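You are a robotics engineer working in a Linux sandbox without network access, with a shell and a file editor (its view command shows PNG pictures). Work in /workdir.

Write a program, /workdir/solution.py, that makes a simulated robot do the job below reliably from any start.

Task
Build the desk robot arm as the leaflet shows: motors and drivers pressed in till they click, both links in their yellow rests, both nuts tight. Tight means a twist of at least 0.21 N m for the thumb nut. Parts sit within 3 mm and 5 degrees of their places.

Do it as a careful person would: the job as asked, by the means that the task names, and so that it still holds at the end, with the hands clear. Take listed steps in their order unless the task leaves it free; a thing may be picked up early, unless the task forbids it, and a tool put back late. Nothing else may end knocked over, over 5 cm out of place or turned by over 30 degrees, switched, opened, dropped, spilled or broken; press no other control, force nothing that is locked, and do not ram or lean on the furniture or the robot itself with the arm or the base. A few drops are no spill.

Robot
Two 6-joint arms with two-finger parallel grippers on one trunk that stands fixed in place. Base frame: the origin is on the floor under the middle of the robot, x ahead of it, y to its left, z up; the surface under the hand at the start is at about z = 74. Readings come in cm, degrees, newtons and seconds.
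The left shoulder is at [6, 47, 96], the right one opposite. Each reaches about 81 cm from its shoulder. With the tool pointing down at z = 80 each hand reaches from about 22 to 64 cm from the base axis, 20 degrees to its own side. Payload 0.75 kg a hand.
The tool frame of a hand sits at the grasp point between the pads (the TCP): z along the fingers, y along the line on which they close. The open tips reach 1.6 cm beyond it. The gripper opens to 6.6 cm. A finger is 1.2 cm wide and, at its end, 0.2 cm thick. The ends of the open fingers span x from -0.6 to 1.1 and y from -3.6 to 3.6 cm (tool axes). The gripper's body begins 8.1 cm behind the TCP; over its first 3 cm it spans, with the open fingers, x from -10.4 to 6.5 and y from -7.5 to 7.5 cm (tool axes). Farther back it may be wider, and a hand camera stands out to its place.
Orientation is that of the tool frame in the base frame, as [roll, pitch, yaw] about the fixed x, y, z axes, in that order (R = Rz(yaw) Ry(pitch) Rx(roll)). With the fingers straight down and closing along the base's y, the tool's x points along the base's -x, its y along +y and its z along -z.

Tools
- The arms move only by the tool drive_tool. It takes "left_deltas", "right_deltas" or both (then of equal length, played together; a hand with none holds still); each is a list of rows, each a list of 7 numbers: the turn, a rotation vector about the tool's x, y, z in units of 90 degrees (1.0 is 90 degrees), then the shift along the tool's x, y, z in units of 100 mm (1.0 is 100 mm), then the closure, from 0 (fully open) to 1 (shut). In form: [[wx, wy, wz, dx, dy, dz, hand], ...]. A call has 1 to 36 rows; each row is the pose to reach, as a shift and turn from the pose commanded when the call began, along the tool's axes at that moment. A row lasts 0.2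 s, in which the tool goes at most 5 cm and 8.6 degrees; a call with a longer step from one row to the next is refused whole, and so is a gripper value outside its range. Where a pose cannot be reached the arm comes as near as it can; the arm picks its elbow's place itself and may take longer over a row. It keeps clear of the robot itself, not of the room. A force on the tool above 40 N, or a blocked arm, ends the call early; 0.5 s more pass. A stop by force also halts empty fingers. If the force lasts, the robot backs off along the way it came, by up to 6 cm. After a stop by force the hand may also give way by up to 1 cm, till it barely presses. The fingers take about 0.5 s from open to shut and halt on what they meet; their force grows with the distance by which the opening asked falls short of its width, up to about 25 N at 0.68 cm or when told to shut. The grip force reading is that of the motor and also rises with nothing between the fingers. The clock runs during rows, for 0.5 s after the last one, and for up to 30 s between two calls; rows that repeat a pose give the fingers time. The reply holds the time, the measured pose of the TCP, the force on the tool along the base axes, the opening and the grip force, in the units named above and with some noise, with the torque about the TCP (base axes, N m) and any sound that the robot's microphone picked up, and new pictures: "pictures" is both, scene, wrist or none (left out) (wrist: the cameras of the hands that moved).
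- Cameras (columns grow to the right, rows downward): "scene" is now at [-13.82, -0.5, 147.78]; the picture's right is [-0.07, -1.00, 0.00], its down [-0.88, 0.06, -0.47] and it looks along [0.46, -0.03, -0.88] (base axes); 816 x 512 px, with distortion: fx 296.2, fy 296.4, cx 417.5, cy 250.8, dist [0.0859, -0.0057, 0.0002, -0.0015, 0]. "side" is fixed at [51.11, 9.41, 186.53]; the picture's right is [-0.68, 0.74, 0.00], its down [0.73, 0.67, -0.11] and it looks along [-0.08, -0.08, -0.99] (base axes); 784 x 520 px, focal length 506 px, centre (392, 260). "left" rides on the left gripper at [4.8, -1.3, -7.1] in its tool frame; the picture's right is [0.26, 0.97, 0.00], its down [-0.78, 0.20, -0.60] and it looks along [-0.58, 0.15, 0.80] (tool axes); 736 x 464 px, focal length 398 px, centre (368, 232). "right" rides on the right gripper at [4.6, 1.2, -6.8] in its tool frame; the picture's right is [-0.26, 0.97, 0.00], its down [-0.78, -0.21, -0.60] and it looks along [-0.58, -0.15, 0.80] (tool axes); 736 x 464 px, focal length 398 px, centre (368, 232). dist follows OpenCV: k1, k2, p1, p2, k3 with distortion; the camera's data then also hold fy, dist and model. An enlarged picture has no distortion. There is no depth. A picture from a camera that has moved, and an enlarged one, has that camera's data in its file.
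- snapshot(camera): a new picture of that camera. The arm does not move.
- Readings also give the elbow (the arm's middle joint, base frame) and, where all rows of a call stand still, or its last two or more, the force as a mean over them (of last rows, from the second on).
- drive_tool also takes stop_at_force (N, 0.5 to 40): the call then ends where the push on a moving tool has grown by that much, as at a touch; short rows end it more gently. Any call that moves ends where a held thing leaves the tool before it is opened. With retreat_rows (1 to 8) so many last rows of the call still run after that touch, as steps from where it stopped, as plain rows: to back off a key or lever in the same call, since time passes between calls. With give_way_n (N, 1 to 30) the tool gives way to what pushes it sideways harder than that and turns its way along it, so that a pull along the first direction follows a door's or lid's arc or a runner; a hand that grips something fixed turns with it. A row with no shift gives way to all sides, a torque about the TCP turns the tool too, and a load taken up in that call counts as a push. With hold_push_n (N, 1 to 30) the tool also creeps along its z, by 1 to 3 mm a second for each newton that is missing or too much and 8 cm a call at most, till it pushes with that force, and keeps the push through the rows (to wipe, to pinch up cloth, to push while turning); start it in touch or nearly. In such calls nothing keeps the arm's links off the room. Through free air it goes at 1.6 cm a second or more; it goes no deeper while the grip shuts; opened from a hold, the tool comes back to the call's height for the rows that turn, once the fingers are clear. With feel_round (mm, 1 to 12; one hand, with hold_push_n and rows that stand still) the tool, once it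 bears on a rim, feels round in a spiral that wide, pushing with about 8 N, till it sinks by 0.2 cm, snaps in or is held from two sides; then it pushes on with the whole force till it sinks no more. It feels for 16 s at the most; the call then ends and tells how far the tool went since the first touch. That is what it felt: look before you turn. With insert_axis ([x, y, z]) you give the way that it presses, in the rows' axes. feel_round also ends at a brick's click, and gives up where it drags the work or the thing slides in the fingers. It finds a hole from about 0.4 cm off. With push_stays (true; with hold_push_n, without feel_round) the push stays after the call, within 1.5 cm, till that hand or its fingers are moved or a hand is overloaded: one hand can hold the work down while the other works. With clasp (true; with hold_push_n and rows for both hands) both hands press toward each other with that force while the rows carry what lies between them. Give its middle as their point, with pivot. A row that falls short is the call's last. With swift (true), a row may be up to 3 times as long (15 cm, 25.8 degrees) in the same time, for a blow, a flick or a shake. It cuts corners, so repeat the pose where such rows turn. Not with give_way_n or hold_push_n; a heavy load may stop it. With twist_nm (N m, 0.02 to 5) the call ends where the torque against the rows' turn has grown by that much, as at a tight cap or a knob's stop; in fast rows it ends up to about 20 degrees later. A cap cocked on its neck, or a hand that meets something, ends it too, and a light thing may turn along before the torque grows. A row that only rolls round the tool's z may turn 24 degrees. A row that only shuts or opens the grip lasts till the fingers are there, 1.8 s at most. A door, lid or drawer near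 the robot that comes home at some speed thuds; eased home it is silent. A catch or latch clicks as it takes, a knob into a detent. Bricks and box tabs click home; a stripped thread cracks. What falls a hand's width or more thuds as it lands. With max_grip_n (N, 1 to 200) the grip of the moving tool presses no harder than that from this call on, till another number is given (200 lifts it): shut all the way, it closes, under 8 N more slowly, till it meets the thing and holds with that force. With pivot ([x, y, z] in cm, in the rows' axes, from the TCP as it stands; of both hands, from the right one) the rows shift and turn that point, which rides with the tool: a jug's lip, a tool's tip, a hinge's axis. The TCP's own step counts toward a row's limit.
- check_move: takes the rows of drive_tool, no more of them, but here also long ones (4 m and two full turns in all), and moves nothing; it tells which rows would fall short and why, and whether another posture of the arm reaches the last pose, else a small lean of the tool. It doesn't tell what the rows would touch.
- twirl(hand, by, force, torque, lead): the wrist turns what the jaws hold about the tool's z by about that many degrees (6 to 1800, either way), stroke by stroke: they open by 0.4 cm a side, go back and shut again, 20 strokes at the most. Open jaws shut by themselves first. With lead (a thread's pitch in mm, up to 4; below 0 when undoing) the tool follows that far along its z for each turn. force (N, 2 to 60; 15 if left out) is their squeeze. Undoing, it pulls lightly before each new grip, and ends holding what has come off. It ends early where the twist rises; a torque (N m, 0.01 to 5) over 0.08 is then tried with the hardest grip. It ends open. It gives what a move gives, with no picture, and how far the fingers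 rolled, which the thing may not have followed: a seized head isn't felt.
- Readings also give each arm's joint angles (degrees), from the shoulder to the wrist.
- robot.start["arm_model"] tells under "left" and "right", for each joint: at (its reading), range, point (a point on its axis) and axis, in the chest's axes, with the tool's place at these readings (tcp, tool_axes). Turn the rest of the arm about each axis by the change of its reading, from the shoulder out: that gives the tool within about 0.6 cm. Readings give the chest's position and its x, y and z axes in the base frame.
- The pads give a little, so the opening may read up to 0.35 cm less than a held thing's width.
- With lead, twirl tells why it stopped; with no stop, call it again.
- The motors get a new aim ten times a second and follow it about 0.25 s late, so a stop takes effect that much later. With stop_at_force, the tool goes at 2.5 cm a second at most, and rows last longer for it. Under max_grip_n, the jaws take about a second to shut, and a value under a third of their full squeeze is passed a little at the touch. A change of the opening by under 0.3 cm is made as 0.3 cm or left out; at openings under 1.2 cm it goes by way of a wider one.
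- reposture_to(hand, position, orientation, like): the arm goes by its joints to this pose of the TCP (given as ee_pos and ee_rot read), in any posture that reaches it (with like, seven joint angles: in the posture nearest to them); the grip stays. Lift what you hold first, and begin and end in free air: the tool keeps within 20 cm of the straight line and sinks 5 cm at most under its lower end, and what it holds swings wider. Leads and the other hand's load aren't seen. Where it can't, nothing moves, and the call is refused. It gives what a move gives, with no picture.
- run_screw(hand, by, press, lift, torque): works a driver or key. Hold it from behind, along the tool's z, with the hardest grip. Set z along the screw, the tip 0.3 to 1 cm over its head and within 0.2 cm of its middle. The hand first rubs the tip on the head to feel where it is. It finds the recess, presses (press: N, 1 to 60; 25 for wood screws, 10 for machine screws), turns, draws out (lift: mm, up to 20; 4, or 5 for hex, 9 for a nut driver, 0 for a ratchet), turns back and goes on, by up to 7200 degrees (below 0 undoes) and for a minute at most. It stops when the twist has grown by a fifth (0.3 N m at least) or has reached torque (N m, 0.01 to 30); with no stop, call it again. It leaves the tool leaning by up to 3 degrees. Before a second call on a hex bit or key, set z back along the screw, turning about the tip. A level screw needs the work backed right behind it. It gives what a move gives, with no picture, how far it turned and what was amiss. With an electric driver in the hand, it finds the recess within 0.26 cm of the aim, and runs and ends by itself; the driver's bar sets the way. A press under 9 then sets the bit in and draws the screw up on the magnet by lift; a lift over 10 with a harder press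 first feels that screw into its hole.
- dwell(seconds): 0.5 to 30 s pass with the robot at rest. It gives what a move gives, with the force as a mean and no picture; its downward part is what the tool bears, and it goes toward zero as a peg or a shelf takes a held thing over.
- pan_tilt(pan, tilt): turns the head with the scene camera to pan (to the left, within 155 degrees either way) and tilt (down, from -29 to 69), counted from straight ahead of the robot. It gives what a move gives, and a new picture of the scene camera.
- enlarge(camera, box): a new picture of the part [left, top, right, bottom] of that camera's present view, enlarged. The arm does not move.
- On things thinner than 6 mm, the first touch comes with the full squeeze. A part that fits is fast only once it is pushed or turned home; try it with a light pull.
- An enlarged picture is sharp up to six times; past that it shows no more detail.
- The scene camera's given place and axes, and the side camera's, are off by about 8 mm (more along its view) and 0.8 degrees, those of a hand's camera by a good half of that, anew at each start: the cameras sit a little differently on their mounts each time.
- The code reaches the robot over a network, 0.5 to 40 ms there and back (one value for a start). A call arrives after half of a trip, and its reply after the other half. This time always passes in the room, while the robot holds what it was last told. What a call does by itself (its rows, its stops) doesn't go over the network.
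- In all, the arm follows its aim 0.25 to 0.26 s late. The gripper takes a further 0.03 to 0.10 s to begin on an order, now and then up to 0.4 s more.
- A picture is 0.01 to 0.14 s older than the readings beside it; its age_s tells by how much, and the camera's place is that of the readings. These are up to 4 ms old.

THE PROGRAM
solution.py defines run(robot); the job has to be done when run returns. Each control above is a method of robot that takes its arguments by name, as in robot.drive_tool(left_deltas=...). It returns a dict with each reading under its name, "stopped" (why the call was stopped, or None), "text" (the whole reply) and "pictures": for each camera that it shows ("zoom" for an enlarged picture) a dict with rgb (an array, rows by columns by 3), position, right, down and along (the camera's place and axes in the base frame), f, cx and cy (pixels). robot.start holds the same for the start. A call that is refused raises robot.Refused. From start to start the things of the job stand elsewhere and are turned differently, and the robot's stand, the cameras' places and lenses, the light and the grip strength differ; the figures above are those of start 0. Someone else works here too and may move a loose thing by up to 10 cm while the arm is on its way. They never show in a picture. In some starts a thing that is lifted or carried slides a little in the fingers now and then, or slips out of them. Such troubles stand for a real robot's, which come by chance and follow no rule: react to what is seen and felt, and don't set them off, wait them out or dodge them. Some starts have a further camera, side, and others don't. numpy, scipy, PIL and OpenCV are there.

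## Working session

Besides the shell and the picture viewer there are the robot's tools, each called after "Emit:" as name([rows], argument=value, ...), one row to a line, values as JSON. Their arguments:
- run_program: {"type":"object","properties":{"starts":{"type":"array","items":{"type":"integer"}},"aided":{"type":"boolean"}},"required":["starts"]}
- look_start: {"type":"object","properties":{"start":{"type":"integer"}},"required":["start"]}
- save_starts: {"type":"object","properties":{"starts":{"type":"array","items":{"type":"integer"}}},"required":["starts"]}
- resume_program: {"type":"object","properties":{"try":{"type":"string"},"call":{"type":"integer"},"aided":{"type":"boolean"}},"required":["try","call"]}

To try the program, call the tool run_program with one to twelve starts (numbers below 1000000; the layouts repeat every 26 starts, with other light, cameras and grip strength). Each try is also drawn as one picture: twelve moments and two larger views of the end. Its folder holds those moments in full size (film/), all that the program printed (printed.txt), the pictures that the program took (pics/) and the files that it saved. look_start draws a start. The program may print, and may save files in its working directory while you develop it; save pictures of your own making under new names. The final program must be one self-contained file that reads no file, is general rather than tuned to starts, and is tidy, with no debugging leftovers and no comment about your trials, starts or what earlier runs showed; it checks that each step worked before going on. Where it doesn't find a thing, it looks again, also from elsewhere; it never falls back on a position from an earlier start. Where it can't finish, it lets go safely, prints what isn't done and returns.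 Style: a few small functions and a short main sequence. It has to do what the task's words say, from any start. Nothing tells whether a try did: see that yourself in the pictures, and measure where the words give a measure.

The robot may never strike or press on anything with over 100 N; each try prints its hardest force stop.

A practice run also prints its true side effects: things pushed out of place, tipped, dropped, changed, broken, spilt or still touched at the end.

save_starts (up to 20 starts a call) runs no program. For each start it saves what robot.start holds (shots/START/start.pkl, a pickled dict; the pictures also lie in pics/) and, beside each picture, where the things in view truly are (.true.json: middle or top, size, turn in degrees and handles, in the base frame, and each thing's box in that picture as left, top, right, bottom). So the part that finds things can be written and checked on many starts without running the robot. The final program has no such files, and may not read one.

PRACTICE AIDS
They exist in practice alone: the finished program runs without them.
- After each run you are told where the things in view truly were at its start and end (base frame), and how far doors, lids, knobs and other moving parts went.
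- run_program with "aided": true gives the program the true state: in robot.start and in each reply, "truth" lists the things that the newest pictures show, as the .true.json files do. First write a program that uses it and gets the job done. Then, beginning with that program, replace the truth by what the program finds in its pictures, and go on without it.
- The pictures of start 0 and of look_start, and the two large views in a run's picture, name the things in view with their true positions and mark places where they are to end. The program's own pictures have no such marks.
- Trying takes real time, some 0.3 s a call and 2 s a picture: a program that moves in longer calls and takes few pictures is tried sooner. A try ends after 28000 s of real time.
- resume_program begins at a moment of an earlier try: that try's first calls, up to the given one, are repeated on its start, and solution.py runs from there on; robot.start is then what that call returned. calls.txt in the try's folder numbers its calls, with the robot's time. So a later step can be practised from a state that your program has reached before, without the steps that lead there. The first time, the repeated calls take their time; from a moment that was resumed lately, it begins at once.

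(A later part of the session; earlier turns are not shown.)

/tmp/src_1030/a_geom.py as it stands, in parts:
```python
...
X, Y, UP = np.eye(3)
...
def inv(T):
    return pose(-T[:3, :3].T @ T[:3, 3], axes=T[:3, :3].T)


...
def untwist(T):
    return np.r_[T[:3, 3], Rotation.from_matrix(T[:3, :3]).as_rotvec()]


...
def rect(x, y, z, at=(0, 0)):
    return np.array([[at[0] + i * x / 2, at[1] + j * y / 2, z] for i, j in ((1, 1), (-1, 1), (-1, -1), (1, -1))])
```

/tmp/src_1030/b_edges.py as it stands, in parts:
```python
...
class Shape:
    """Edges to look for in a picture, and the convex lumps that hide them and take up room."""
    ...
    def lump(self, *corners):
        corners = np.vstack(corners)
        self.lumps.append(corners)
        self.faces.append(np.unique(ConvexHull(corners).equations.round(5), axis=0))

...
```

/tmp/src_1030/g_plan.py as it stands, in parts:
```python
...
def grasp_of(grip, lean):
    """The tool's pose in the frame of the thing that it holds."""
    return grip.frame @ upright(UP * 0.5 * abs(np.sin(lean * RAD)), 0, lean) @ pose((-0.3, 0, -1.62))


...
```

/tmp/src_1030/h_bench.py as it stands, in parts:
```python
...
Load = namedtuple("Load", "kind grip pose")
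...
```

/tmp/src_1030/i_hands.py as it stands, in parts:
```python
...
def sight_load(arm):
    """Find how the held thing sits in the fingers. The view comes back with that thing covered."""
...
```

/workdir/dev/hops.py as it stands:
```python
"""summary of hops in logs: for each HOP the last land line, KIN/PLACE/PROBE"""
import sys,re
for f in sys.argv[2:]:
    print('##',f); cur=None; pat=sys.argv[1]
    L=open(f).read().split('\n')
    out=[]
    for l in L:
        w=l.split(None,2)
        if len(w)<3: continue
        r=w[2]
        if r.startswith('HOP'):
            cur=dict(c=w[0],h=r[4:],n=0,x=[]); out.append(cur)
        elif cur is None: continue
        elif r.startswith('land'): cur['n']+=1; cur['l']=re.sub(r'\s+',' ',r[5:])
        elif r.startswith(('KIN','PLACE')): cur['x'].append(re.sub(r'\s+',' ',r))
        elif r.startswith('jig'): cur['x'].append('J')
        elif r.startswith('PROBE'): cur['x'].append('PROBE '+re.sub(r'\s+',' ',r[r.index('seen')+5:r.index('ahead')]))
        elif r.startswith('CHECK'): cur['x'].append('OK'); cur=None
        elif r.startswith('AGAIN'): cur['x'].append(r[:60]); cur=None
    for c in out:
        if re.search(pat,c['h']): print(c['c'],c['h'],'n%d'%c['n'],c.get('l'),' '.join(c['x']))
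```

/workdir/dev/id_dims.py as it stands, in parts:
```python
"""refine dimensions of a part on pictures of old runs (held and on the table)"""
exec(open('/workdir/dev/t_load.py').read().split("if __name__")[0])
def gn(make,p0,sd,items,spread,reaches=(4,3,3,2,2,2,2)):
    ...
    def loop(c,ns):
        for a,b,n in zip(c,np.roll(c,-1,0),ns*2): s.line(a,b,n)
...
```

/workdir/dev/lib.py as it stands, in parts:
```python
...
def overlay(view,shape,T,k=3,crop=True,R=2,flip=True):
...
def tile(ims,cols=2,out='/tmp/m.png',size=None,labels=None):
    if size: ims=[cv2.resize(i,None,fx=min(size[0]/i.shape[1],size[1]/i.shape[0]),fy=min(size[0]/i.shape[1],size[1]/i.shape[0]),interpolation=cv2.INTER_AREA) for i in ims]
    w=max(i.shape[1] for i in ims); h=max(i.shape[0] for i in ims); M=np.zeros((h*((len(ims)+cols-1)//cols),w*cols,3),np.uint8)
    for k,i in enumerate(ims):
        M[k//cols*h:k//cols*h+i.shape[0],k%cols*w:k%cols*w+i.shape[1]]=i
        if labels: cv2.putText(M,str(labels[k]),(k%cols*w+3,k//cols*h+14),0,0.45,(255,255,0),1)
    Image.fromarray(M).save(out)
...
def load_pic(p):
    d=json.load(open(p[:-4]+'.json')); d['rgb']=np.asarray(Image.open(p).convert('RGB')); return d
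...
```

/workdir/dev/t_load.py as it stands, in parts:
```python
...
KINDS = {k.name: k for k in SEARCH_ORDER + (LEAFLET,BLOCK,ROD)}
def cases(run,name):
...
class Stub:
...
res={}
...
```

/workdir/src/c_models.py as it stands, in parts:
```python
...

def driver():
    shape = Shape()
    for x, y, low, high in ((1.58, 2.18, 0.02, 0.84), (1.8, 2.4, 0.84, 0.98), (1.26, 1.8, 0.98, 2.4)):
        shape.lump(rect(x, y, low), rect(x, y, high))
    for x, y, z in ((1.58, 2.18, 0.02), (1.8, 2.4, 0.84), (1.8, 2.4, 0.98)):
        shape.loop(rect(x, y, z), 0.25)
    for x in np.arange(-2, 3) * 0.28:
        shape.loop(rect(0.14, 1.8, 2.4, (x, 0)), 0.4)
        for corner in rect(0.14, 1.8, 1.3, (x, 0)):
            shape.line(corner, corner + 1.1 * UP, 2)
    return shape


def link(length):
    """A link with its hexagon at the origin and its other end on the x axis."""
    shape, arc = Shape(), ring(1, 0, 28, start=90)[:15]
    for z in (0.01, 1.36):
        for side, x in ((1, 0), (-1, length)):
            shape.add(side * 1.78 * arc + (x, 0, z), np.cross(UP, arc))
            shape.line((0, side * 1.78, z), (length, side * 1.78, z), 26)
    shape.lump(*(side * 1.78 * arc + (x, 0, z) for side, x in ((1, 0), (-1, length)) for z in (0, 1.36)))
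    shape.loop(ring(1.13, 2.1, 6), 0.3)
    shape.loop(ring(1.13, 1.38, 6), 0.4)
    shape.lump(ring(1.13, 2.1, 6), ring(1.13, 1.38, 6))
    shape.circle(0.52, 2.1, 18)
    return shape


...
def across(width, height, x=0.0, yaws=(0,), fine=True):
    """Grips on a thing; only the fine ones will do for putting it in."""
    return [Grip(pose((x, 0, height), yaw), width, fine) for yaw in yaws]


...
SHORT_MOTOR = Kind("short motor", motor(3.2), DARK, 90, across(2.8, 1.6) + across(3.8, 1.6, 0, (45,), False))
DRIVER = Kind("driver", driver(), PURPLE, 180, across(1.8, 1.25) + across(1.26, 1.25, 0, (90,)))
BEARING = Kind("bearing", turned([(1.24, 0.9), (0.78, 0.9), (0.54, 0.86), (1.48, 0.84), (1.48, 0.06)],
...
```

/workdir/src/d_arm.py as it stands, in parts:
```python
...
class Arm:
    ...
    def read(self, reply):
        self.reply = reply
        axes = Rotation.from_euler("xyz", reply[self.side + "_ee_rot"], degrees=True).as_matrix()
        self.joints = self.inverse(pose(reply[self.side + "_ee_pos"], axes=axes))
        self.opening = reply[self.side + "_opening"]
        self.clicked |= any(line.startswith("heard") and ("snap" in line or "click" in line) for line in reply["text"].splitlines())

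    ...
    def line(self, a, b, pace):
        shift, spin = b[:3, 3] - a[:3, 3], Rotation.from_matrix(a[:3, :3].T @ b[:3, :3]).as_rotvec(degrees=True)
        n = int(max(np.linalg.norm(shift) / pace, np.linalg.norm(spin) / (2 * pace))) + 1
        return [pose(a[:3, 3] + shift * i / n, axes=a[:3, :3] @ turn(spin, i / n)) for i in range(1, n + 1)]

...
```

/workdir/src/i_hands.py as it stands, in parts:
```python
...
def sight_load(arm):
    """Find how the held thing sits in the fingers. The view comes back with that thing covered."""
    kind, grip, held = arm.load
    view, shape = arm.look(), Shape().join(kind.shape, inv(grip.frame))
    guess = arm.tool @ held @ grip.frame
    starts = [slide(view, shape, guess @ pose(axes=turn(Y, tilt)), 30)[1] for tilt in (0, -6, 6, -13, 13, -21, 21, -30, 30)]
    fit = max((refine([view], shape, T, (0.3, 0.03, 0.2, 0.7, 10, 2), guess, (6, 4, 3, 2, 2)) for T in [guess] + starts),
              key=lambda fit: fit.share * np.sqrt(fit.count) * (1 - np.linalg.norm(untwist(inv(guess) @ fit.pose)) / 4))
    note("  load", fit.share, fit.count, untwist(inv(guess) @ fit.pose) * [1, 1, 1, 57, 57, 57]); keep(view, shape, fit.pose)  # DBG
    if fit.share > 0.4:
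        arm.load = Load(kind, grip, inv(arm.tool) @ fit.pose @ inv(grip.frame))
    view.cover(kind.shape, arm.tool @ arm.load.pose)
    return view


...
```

View /tmp/m.png

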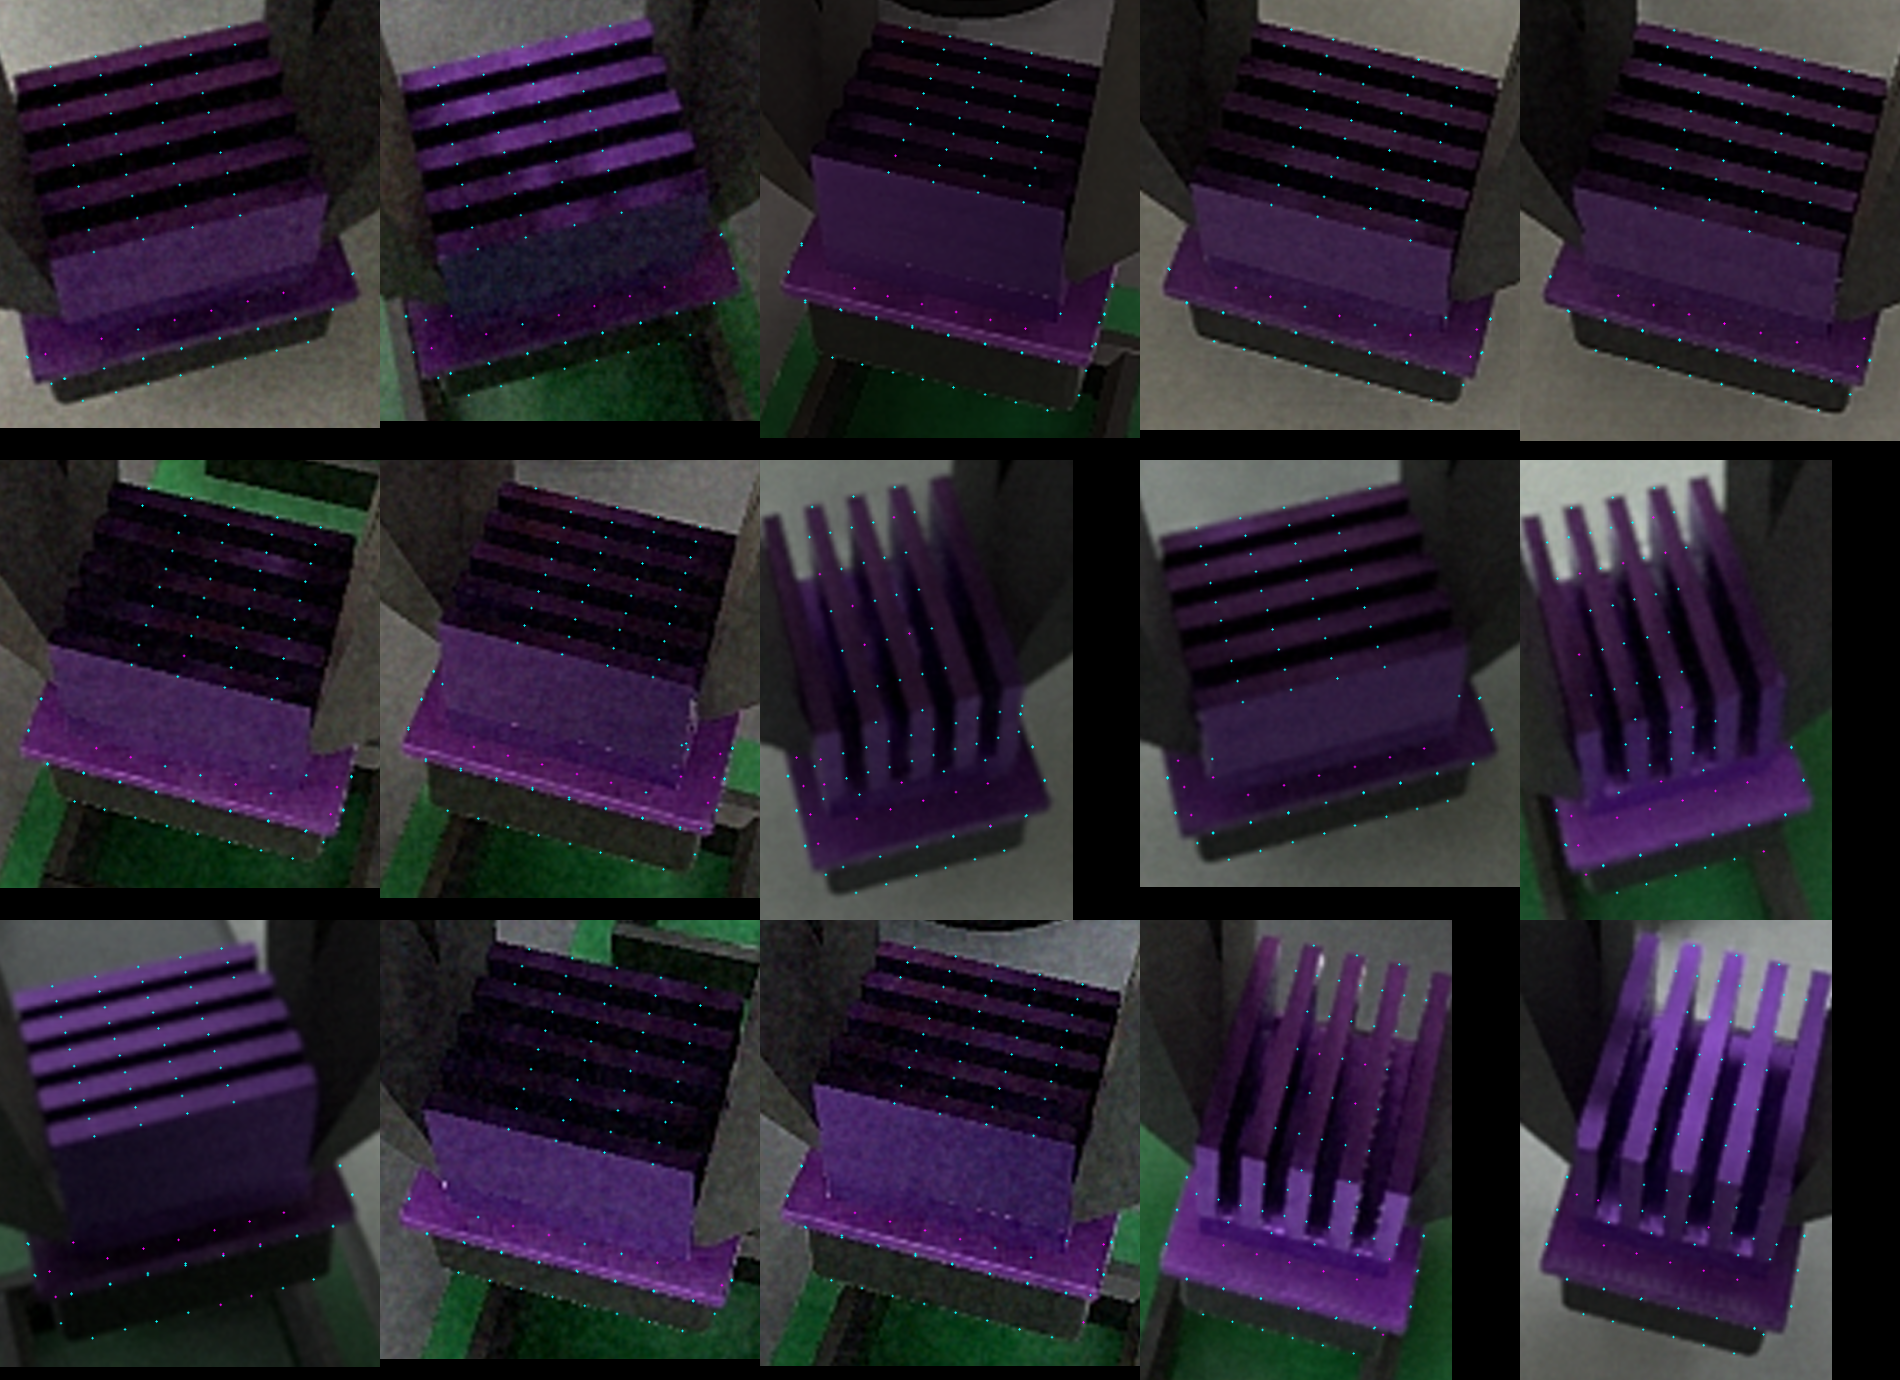

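```bash
cd /workdir; cat > dev/ed.py <<'EOF'
def sub(f,a,b):
    f='/workdir/'+f if '/' in f else __import__('glob').glob('/workdir/src/%s_*.py'%f)[0]
    s=open(f).read(); assert s.count(a)==1,(f,s.count(a),a); open(f,'w').write(s.replace(a,b))
def cut(f,start,end,new):
    f='/workdir/'+f if '/' in f else __import__('glob').glob('/workdir/src/%s_*.py'%f)[0]
    s=open(f).read(); i=s.index(start); j=s.index(end,i+1) if end else len(s); open(f,'w').write(s[:i]+new+s[j:])
EOF
python3 - <<'EOF'
exec(open('/workdir/dev/ed.py').read())
cut('c','def driver():','def link(','''def driver():
    shape = Shape()
    for x, y, low, high in ((1.6, 2.2, 0.02, 0.85), (1.8, 2.4, 0.85, 0.95), (1.4, 1.79, 0.95, 2.38)):
        shape.lump(rect(x, y, low), rect(x, y, high))
    shape.loop(rect(1.59, 2.2, 0.02), 0.25)
    shape.loop(rect(1.83, 2.43, 0.91), 0.2)
    for x in np.arange(-2, 3) * 0.313:
        for z in (2.38, 1.34):
            for y in (-0.893, 0.893):
                shape.line((x - 0.08, y, z), (x + 0.08, y, z), 1) if z > 2 else None
        shape.loop(rect(0.155, 1.786, 2.38, (x, 0)), 0.45)
        for corner in rect(0.155, 1.786, 1.34, (x, 0)):
            shape.line(corner, corner + UP, 1)
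    return shape


''')
cut('c','        for z in (2.38, 1.34):','        shape.loop(rect(0.155','')
sub('c','across(1.26, 1.25, 0, (90,))','across(1.4, 1.25, 0, (90,))')
sub('i','key=lambda fit: fit.share * np.sqrt(fit.count) * (1 - np.linalg.norm(untwist(inv(guess) @ fit.pose)) / 4))',
 'key=lambda fit: fit.share * np.sqrt(fit.count) / (1 + np.linalg.norm(untwist(inv(guess) @ fit.pose) * np.repeat([0.3, 1], 3))))')
EOF
python3 dev/t_load.py driver runs/027_start{18,8,12,20,11} | cut -c1-130
```

```text
start18 352 1.4 0.96 67 [-0.07  0.04  0.12 -0.04 -0.42 -0.03] | old 0.65 60 [-0.1 0.03 -0.04 0.08 16.36 -0.66]
start18 357 1.4 0.96 67 [-0.07  0.03  0.11 -0.25 -0.75 -0.12] | old 0.68 56 [ 0.05 0. 0.03 -0.02 -16.83 0.2 ]
start18 385 1.4 0.97 68 [-0.05  0.03  0.05 -0.23 -0.1  -0.09] | old 0.62 56 [-0.11 0.01 -0.04 0.03 0.19 -0.73]
start18 399 1.4 0.91 67 [-0.05  0.04  0.04 -0.14 -0.43 -0.12] | old 0.71 52 [ -0.06 0.01 0.11 -0.09 -15.53 0.52]
start18 403 1.4 0.97 67 [-0.05  0.03  0.05 -0.23 -0.38 -0.12] | old 0.75 53 [ -0.09 0.02 0.24 -0.14 -14.07 0.83]
start18 413 1.4 0.99 67 [-0.06  0.04  0.06 -0.12 -0.22  0.09] | old 0.75 55 [-0.02 0. 0.07 0.01 -0.39 0.01]
start18 417 1.4 0.94 67 [-0.06  0.03  0.06 -0.17 -0.38  0.03] | old 0.74 53 [-0.04 -0. 0.08 0.07 -1.69 -0.01]
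start18 422 1.4 0.96 67 [-0.04  0.03  0.04 -0.33 -0.35 -0.08] | old 0.72 54 [ 0.01 0. -0.02 0.03 -0.14 0.1 ]
start18 451 1.4 0.95 64 [-0.04  0.03  0.16 -0.12 -0.22  0.01] | old 0.72 64 [-0.22 0.04 -0.18 -0.14 27.67 -0.75]
start18 457 1.4 1.00 64 [-0.03  0.03  0.17 -0.27 -0.8   0.04] | old 0.67 57 [ 0.17 -0. 0.12 -0.08 -26.58 0.4 ]
start18 486 1.4 0.97 66 [-0.04  0.04  0.09  0.07 -0.06  0.23] | old 0.69 55 [ -0.18 0.03 0.16 -0.07 -13.95 0.26]
start18 491 1.4 0.94 65 [-0.02  0.03  0.07 -0.23 -0.45  0.09] | old 0.71 52 [-0.02 0.01 0.03 -0.01 -1.69 0.12]
start18 521 1.4 0.91 69 [-0.04  0.03 -0.03  0.12  0.   -0.07] | old 0.66 59 [-0.1 0.02 -0.03 -0.02 -0.05 -0.42]
start18 532 1.4 0.96 68 [-0.03  0.04 -0.04  0.07 -0.37  0.03] | old 0.76 55 [ -0.07 0.02 0.14 -0.35 -15.56 0.96]
start18 536 1.4 0.97 69 [-0.04  0.03 -0.03  0.01  0.05 -0.03] | old 0.69 54 [ -0.08 0.01 0.22 -0.1 -14.18 0.54]
start18 546 1.4 0.88 69 [-0.05  0.04 -0.02  0.09  0.78  0.09] | old 0.78 55 [-0.04 0. 0.11 0.25 -1.59 0.01]
start18 550 1.4 0.94 69 [-0.05  0.03 -0.01 -0.03 -0.01  0.07] | old 0.80 55 [-0.04 -0. 0.11 0.13 -1.62 0. ]
start18 555 1.4 0.96 69 [-0.03  0.03 -0.05 -0.17 -0.32  0.01] | old 0.75 55 [ 0.01 0. -0.07 0. -0.06 0.03]
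_start8 100 1.4 0.90 67 [-0.04  0.03 -0.   -0.03 -0.77 -1.18] | old 0.55 64 [ 0.06 0.03 -0.1 -0.02 -0.39 -0.94]
_start8 446 1.4 0.98 62 [ 0.13  0.03  0.13 -0.13 -0.22 -0.24] | old 0.65 57 [ 0.04 0. -0.07 0.32 0.14 -0.54]
_start8 462 1.4 0.89 63 [ 0.19  0.04  0.07 -0.15 -1.82 -0.8 ] | old 0.84 48 [ -0.05 -0.02 0.06 0.2 -21.79 0.11]
_start8 486 1.8 0.95 64 [ 0.05  0.03 -0.04  0.07  0.09  0.1 ] | old 0.82 55 [ 0.08 0.02 0.02 0.12 1.17 -0.03]
_start8 497 1.8 0.92 64 [ 0.05  0.02 -0.04  0.02 -0.19  0.13] | old 0.91 57 [-0. 0.01 -0.07 0.02 13.18 0.39]
_start8 501 1.8 0.98 64 [ 0.04  0.02 -0.04  0.05  0.22  0.03] | old 0.84 55 [ 0.02 -0.01 -0.02 -0.05 -0.34 0.39]
_start8 514 1.8 0.88 64 [ 0.05  0.02 -0.04  0.08 -0.15  0.25] | old 0.91 57 [-0.06 0.01 -0.02 -0.07 14.5 -0.33]
_start8 518 1.8 0.95 64 [ 0.05  0.02 -0.04  0.01  0.01  0.36] | old 0.90 60 [-0.11 0.01 -0.11 -0.12 25.46 -0.24]
_start8 523 1.8 0.95 64 [ 0.05  0.03 -0.04  0.11 -0.88  0.15] | old 0.71 55 [ 0.09 0.02 0.09 0.04 -18.54 -0.19]
_start8 555 1.8 1.00 64 [ 0.04  0.02 -0.03 -0.15  0.11  0.97] | old 0.84 55 [ 0.07 0.01 0. -0.18 1.38 0.87]
_start8 565 1.8 0.94 64 [ 0.03  0.02 -0.01 -0.08 -0.01  1.11] | old 0.79 56 [ 0. 0. -0. -0.02 -0.06 0.11]
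_start8 569 1.8 0.97 64 [ 0.04  0.01 -0.03 -0.18  0.05  1.06] | old 0.79 56 [-0. -0.01 -0. -0.15 0.11 0.15]
_start8 585 1.8 0.92 64 [ 0.04  0.01 -0.03 -0.19 -0.01  1.1 ] | old 0.80 56 [-0. 0.01 0.01 -0.11 -0.33 -0.06]
_start8 589 1.8 0.97 64 [ 0.04  0.02 -0.05 -0.12  0.28  0.95] | old 0.84 56 [ 0. 0. -0. -0.18 -0.03 -0.11]
_start8 608 1.8 0.78 64 [ 0.05  0.02 -0.04 -0.17  0.19  1.41] | old 0.79 61 [-0.09 0.01 -0.13 -0.06 25.19 0.15]
start12 100 1.4 0.86 69 [-0.13 -0.01  0.01 -0.13 -0.01 -0.02] | old 0.72 60 [ 0.01 0.01 -0.07 0.12 0.18 -0.77]
start12 121 1.8 0.98 62 [-0.08 -0.02 -0.07  0.02 -0.09 -0.17] | old 0.90 60 [ 0.01 0.02 -0.05 0.1 1.35 -0.01]
start12 346 1.4 0.94 63 [ 0.18 -0.01  0.15 -0.04 -1.41  0.16] | old 0.70 53 [ 0.08 0.02 0.01 -0.23 -0.7 0.55]
start12 362 1.4 0.86 64 [ 0.24 -0.01  0.1   0.15 -2.77  0.12] | old 0.73 52 [ 0.04 0. -0.17 -0.03 -21.97 -0.82]
start12 385 1.8 0.86 64 [ 0.07 -0.01  0.02  0.11 -0.34 -0.46] | old 0.87 55 [ 0.13 0.02 0. 0.26 1.68 -0.54]
start12 404 1.8 0.81 64 [ 0.06 -0.01  0.03  0.03  0.21 -0.55] | old 0.67 55 [-0.04 -0.02 0.04 0.02 0.28 -0.17]
start12 408 1.8 0.85 65 [ 0.07 -0.    0.02  0.11 -0.28 -0.37] | old 0.82 55 [-0.02 -0. 0.02 0.03 0. -0.23]
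start12 419 1.8 0.82 65 [ 0.07 -0.01  0.02  0.01  0.43 -0.52] | old 0.73 55 [-0.03 -0.02 0.03 -0.11 0.32 0.01]
start12 423 1.8 0.88 65 [ 0.07 -0.    0.03  0.03 -0.27 -0.61] | old 0.78 55 [ 0.01 -0.01 -0.01 0.04 0.01 0.07]
start12 442 1.8 0.77 65 [ 0.08  0.    0.01  0.09  0.03 -0.73] | old 0.66 56 [-0.03 0.02 -0.01 0.11 5.5 -0.51]
start12 446 1.8 0.91 64 [ 0.08 -0.01  0.01  0.01 -0.24 -0.56] | old 0.91 55 [ 0.01 -0.01 -0.01 -0.08 0.03 0. ]
start12 463 1.8 0.77 64 [ 0.06 -0.02  0.03  0.04  0.17 -0.4 ] | old 0.73 55 [-0.03 -0.02 0.04 0.05 0.08 -0.22]
start12 467 1.8 0.88 64 [ 0.08 -0.01  0.02  0.11 -0.22 -0.65] | old 0.91 55 [-0.01 -0.01 0.02 0.09 -0.03 -0.45]
start12 486 1.8 0.83 65 [ 0.07 -0.    0.03  0.06  0.22 -0.66] | old 0.71 55 [-0.02 -0. 0.02 0.03 0.22 0.12]
start12 490 1.8 0.88 64 [ 0.09 -0.01  0.    0.05 -0.14 -0.54] | old 0.89 55 [ 0.01 -0.01 -0.01 -0.02 0.05 0.17]
start12 502 1.8 0.75 65 [ 0.07 -0.    0.01  0.06  0.3  -0.6 ] | old 0.67 55 [-0.02 -0. 0.02 0.11 0.24 0.13]
start12 506 1.8 0.84 64 [ 0.07 -0.01  0.03  0.11 -0.36 -0.59] | old 0.85 55 [ 0.01 0.02 -0.01 0.15 -0.04 0.12]
start12 514 1.8 0.78 64 [ 0.06 -0.02  0.04  0.04  0.24 -0.56] | old 0.72 53 [-0.03 -0.01 0.03 0.09 0.13 0.08]
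start12 518 1.8 0.91 64 [ 0.1  -0.01 -0.01  0.06 -0.05 -0.55] | old 0.87 53 [ 0. -0.01 -0. 0.02 0.06 0.21]
start12 535 1.8 0.82 65 [ 0.06  0.01  0.03  0.06  0.09 -0.92] | old 0.65 55 [-0.04 0.01 0.04 0.03 0.12 -0.49]
start12 539 1.8 0.89 64 [ 0.1  -0.01 -0.    0.07 -0.26 -0.53] | old 0.89 53 [ 0.01 -0.01 -0.01 0.06 -0.11 -0.08]
start12 550 1.8 0.80 65 [ 0.07  0.01  0.03 -0.03  0.22 -0.59] | old 0.72 53 [-0.04 0. 0.04 0.03 0.23 -0.04]
start12 554 1.8 0.91 64 [ 0.08 -0.01  0.03  0.16 -0.35 -0.6 ] | old 0.89 53 [-0.02 0.01 0.01 0.14 0.07 -0.25]
start12 568 1.8 0.78 65 [ 0.09 -0.01  0.    0.08  0.02 -0.68] | old 0.59 66 [ 0. 0.04 -0.35 -0.05 27.95 -0.5 ]
start20 98 1.4 0.91 66 [ 0.08 -0.03 -0.03 -0.3  -0.8   0.51] | old 0.73 60 [ -0.05 -0.06 0.37 0.43 -12.27 0.11]
start20 121 1.4 0.93 60 [ 0.11  0.02 -0.01 -0.05 -0.23 -0.18] | old 0.68 53 [ 0.08 0. -0.21 -0.17 12.21 -0.44]
start20 361 1.4 0.96 69 [-0.07 -0.04 -0.01 -0.36 -1.29  0.4 ] | old 0.76 62 [ 0.04 0.02 -0.05 -0.09 -0.55 -0.25]
start20 376 1.4 0.84 68 [-0.08 -0.04  0.01 -0.28 -1.65  0.29] | old 0.70 61 [ 0.01 0.01 -0. 0.15 -0.12 0.32]
start20 405 1.4 1.00 60 [ 0.13  0.02 -0.05  0.02 -0.62  0.2 ] | old 0.92 49 [-0.01 0.01 0.01 0.04 0.59 0.29]
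start20 433 1.8 1.00 71 [-0.12 -0.07 -0.24 -0.36 -0.39  0.75] | old 0.91 65 [ 0.01 -0.05 -0. -0.24 0.86 0.59]
start20 453 1.8 1.00 66 [-0.03 -0.05  0.05  0.   -0.48  0.05] | old 0.84 57 [ 0.17 -0.01 0.02 -0.08 1.04 0.05]
start20 463 1.8 0.93 67 [-0.04 -0.05  0.05 -0.2   0.68  0.13] | old 0.81 57 [-0.01 -0.03 -0. -0.13 0.76 0.07]
start20 467 1.8 1.00 66 [-0.04 -0.05  0.05 -0.04  0.42  0.44] | old 0.93 57 [ 0. -0.03 -0.02 -0.04 1.06 0.61]
start20 479 1.8 0.90 67 [-0.04 -0.05  0.05 -0.16  0.84  0.33] | old 0.75 61 [-0.03 -0. -0.11 -0.27 15.5 -0.37]
start20 483 1.8 0.97 67 [-0.05 -0.05  0.06 -0.07  0.71  0.46] | old 0.93 57 [ 0. -0.01 -0. 0.09 0.04 -0.04]
start20 498 1.8 0.90 67 [-0.05 -0.05  0.06 -0.16  0.96  0.41] | old 0.77 57 [-0.01 -0. 0.01 -0.04 -0.24 -0.27]
start20 502 1.8 0.98 66 [-0.04 -0.05  0.05 -0.06  0.45  0.66] | old 0.98 57 [ 0. 0. -0. 0.1 -0.05 0.32]
start20 510 1.8 0.87 67 [-0.05 -0.05  0.05 -0.19  0.94  0.36] | old 0.77 57 [-0. 0. 0. -0.07 -0.18 -0.37]
start20 514 1.8 0.98 66 [-0.04 -0.05  0.06 -0.07  0.49  0.7 ] | old 0.98 57 [-0.01 0. 0.01 0.07 0. -0.01]
start20 525 1.8 0.91 67 [-0.06 -0.05  0.06 -0.26  1.77  0.76] | old 0.75 57 [-0. 0. -0. -0.07 0.66 0.23]
start20 529 1.8 0.88 68 [-0.04 -0.01  0.04 -0.11  1.42  0.85] | old 0.91 57 [-0.01 -0. 0. -0.09 0.87 0.4 ]
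start20 541 1.8 0.91 67 [-0.06 -0.05  0.06 -0.27  1.76  0.73] | old 0.75 57 [ 0.01 0. -0. -0.07 -0.22 -0.23]
start20 545 1.8 1.00 67 [-0.05 -0.06  0.06 -0.23  1.52  0.9 ] | old 0.98 57 [ 0.01 -0. -0.01 -0.07 -0.14 -0.2 ]
start20 556 1.8 0.94 67 [-0.06 -0.05  0.06 -0.3   1.82  0.71] | old 0.82 57 [-0.01 0.01 0.01 -0.2 0.06 -0.4 ]
start20 560 1.8 0.97 67 [-0.05 -0.05  0.06 -0.21  1.49  0.82] | old 0.93 57 [-0.01 0.01 0.01 -0.1 0.17 -0.02]
start20 570 1.8 0.93 67 [-0.06 -0.05  0.06 -0.28  1.86  0.74] | old 0.84 57 [-0. -0. 0.01 -0.21 -0.11 -0.49]
start20 574 1.8 0.90 67 [-0.04 -0.04  0.05 -0.21  1.46  0.78] | old 0.95 57 [ 0. -0. -0. 0.14 0.08 0.12]
start20 588 1.8 0.78 68 [-0.05  0.    0.05 -0.06  1.88  0.57] | old 0.68 57 [ 0.01 0. 0. -0.02 -0.24 -0.34]
start11 93 1.8 0.95 62 [ 0.04  0.03 -0.04  0.11 -0.41 -0.35] | old 0.98 53 [ 0.08 0.01 -0.11 -0.04 1.24 -0.2 ]
start11 113 1.8 0.90 62 [ 0.14  0.01 -0.04  0.02 -0.01 -0.15] | old 0.93 54 [ 0.08 0.01 -0.04 -0. 1.23 -0.11]
start11 647 1.8 0.98 62 [-0.    0.03 -0.04  0.03 -0.14  0.23] | old 0.98 53 [-0.02 0.01 0.01 -0.07 1.54 0.32]
start11 661 1.8 0.94 62 [-0.    0.03 -0.04  0.01 -0.18  0.27] | old 0.91 53 [-0. 0. 0.01 0.02 -0.02 0.02]
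start11 665 1.8 0.98 62 [-0.01  0.03 -0.02  0.02 -0.24  0.33] | old 0.94 53 [-0.01 0.01 0.01 -0.04 -0.14 0.1 ]
start11 678 1.8 0.90 61 [ 0.08 -0.   -0.11 -0.09 -1.73  0.54] | old 0.85 53 [ 0.07 0.01 -0.04 -0. -1.95 0.25]
start11 702 1.8 0.96 67 [-0.29  0.04 -0.03  0.   -0.04  0.26] | old 0.84 62 [ 0.11 0.01 -0. -0.06 0.8 0.08]
start11 711 1.8 0.97 67 [-0.28  0.04 -0.05  0.08  0.39  0.17] | old 0.92 61 [-0.02 0.01 0.02 0.03 0.31 0.11]
start11 715 1.8 0.96 68 [-0.29  0.04 -0.03 -0.06  0.41  0.05] | old 0.85 61 [-0.01 0.02 0. -0.02 0.49 -0.1 ]
start11 727 1.8 0.99 67 [-0.28  0.04 -0.04  0.04  0.28  0.24] | old 0.89 61 [-0.01 -0. 0.01 -0.01 -0.28 0.35]
start11 731 1.8 0.99 67 [-0.29  0.03 -0.03  0.01  0.45  0.19] | old 0.94 62 [ 0.03 -0. -0.08 0.07 7.09 0.32]
start11 750 1.8 0.86 66 [-0.27  0.04  0.02  0.07  2.1   0.34] | old 0.83 60 [-0.04 0.01 0.16 0.05 -5.69 0.34]
start11 752 1.8 0.97 66 [-0.26  0.04  0.02  0.05  1.72  0.41] | old 0.90 60 [-0. 0. 0.01 0.02 -0.43 0.1 ]
start11 756 1.8 0.91 66 [-0.27  0.03  0.03  0.03  1.87  0.52] | old 0.92 60 [ 0.02 0.01 -0.03 -0.1 0.08 -0.1 ]
start11 773 1.8 0.94 66 [-0.27  0.04  0.04  0.06  2.55  0.32] | old 0.87 70 [-0.22 -0.01 0.03 0.08 25.04 0.25]
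```

```bash
cd /workdir; cat > /tmp/t.py <<'EOF'
exec(open('/workdir/dev/t_load.py').read().split("if __name__")[0])
ims=[];labs=[]
for name in sys.argv[1].split(','):
    kind=KINDS[name]; n=0; sh=[]
    for run in sorted(glob.glob('runs/027_start*')):
        for call,f,mount,lean,first,old in cases(run,kind.name):
            if not first: continue
            a=Stub(); a.pic=load_pic(f); a.mount=mount; out=[]
            for grip in kind.grips[:10]:
                a.load=Load(kind,grip,inv(grasp_of(grip,lean))); sight_load(a); out.append((res['l'][1],res['l'],grip,a.load,a.view))
            _,l,best,load,view=max(out,key=lambda o:o[0]); sh.append('%.2f/%.0f'%(l[1],l[3][4]))
            if n<5: ims.append(overlay(view,kind.shape,load.pose,k=4,crop=10)); labs.append('%s %d %.2f %.0f'%(run[-2:],call,l[1],l[3][4])); n+=1
            break
    while n<5: ims.append(ims[-1]*0); labs.append(''); n+=1
    print(name,*sh)
tile(ims,5,size=(390,390),labels=labs)
EOF
python3 /tmp/t.py "cup,bearing,small gear,tall motor"
```

```text
cup 0.88/-0 0.89/-0 0.95/-0 0.95/-1 0.93/-0 0.95/-0 0.98/-0 0.95/-0
bearing 0.92/0 0.93/0 0.79/0 0.92/0 0.88/0 0.90/1 0.75/0 0.86/0
small gear 0.75/-1 0.85/-1 0.83/-2 0.84/-5 0.75/-0 0.85/-2 0.89/-0 0.62/-0
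tall motor 0.86/-0 0.91/0 0.56/2 0.87/-0 0.81/0 0.79/0 0.61/-1
```

View /tmp/m.png

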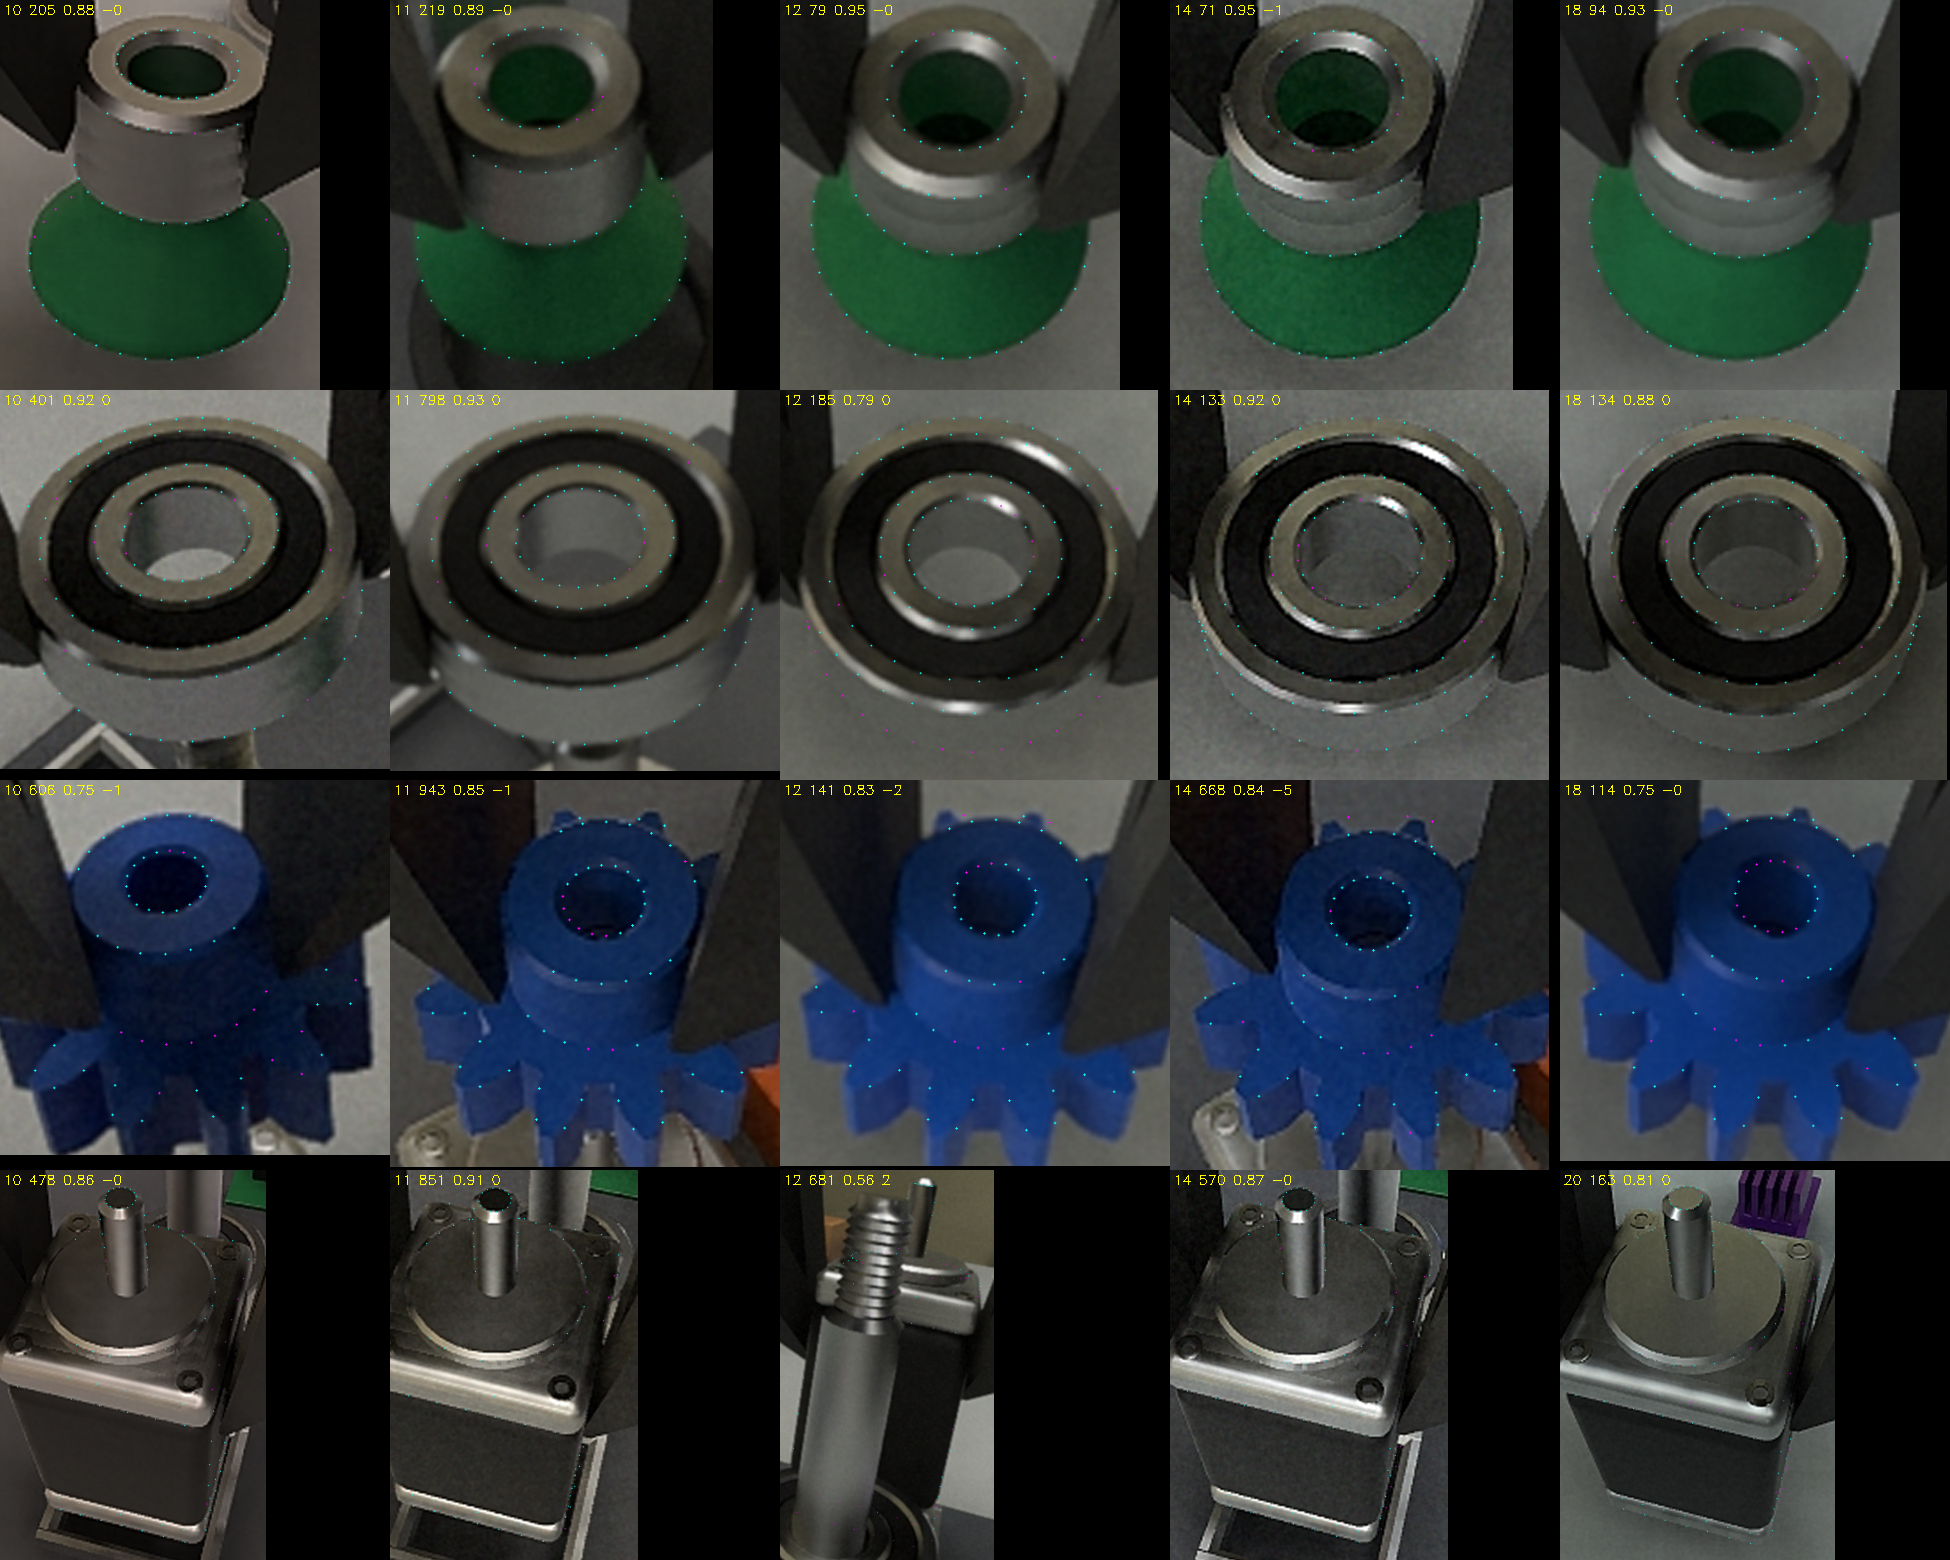

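```bash
cd /workdir; python3 /tmp/t.py "large gear,upper link,forearm link,bush"; python3 - <<'EOF'
from PIL import Image
i=Image.open('/tmp/m.png'); i.resize((i.width*4//5,i.height*4//5),Image.LANCZOS).save('/tmp/m.png')
EOF
```

```text
large gear 0.86/-0 0.89/0 0.85/0 0.92/0 0.86/0
upper link 0.69/-0 0.50/5 0.78/0 0.66/-0 0.81/0 0.77/-0 0.60/0
forearm link 0.77/-0 0.67/-15 0.76/-7
bush 0.82/0 0.76/0
```

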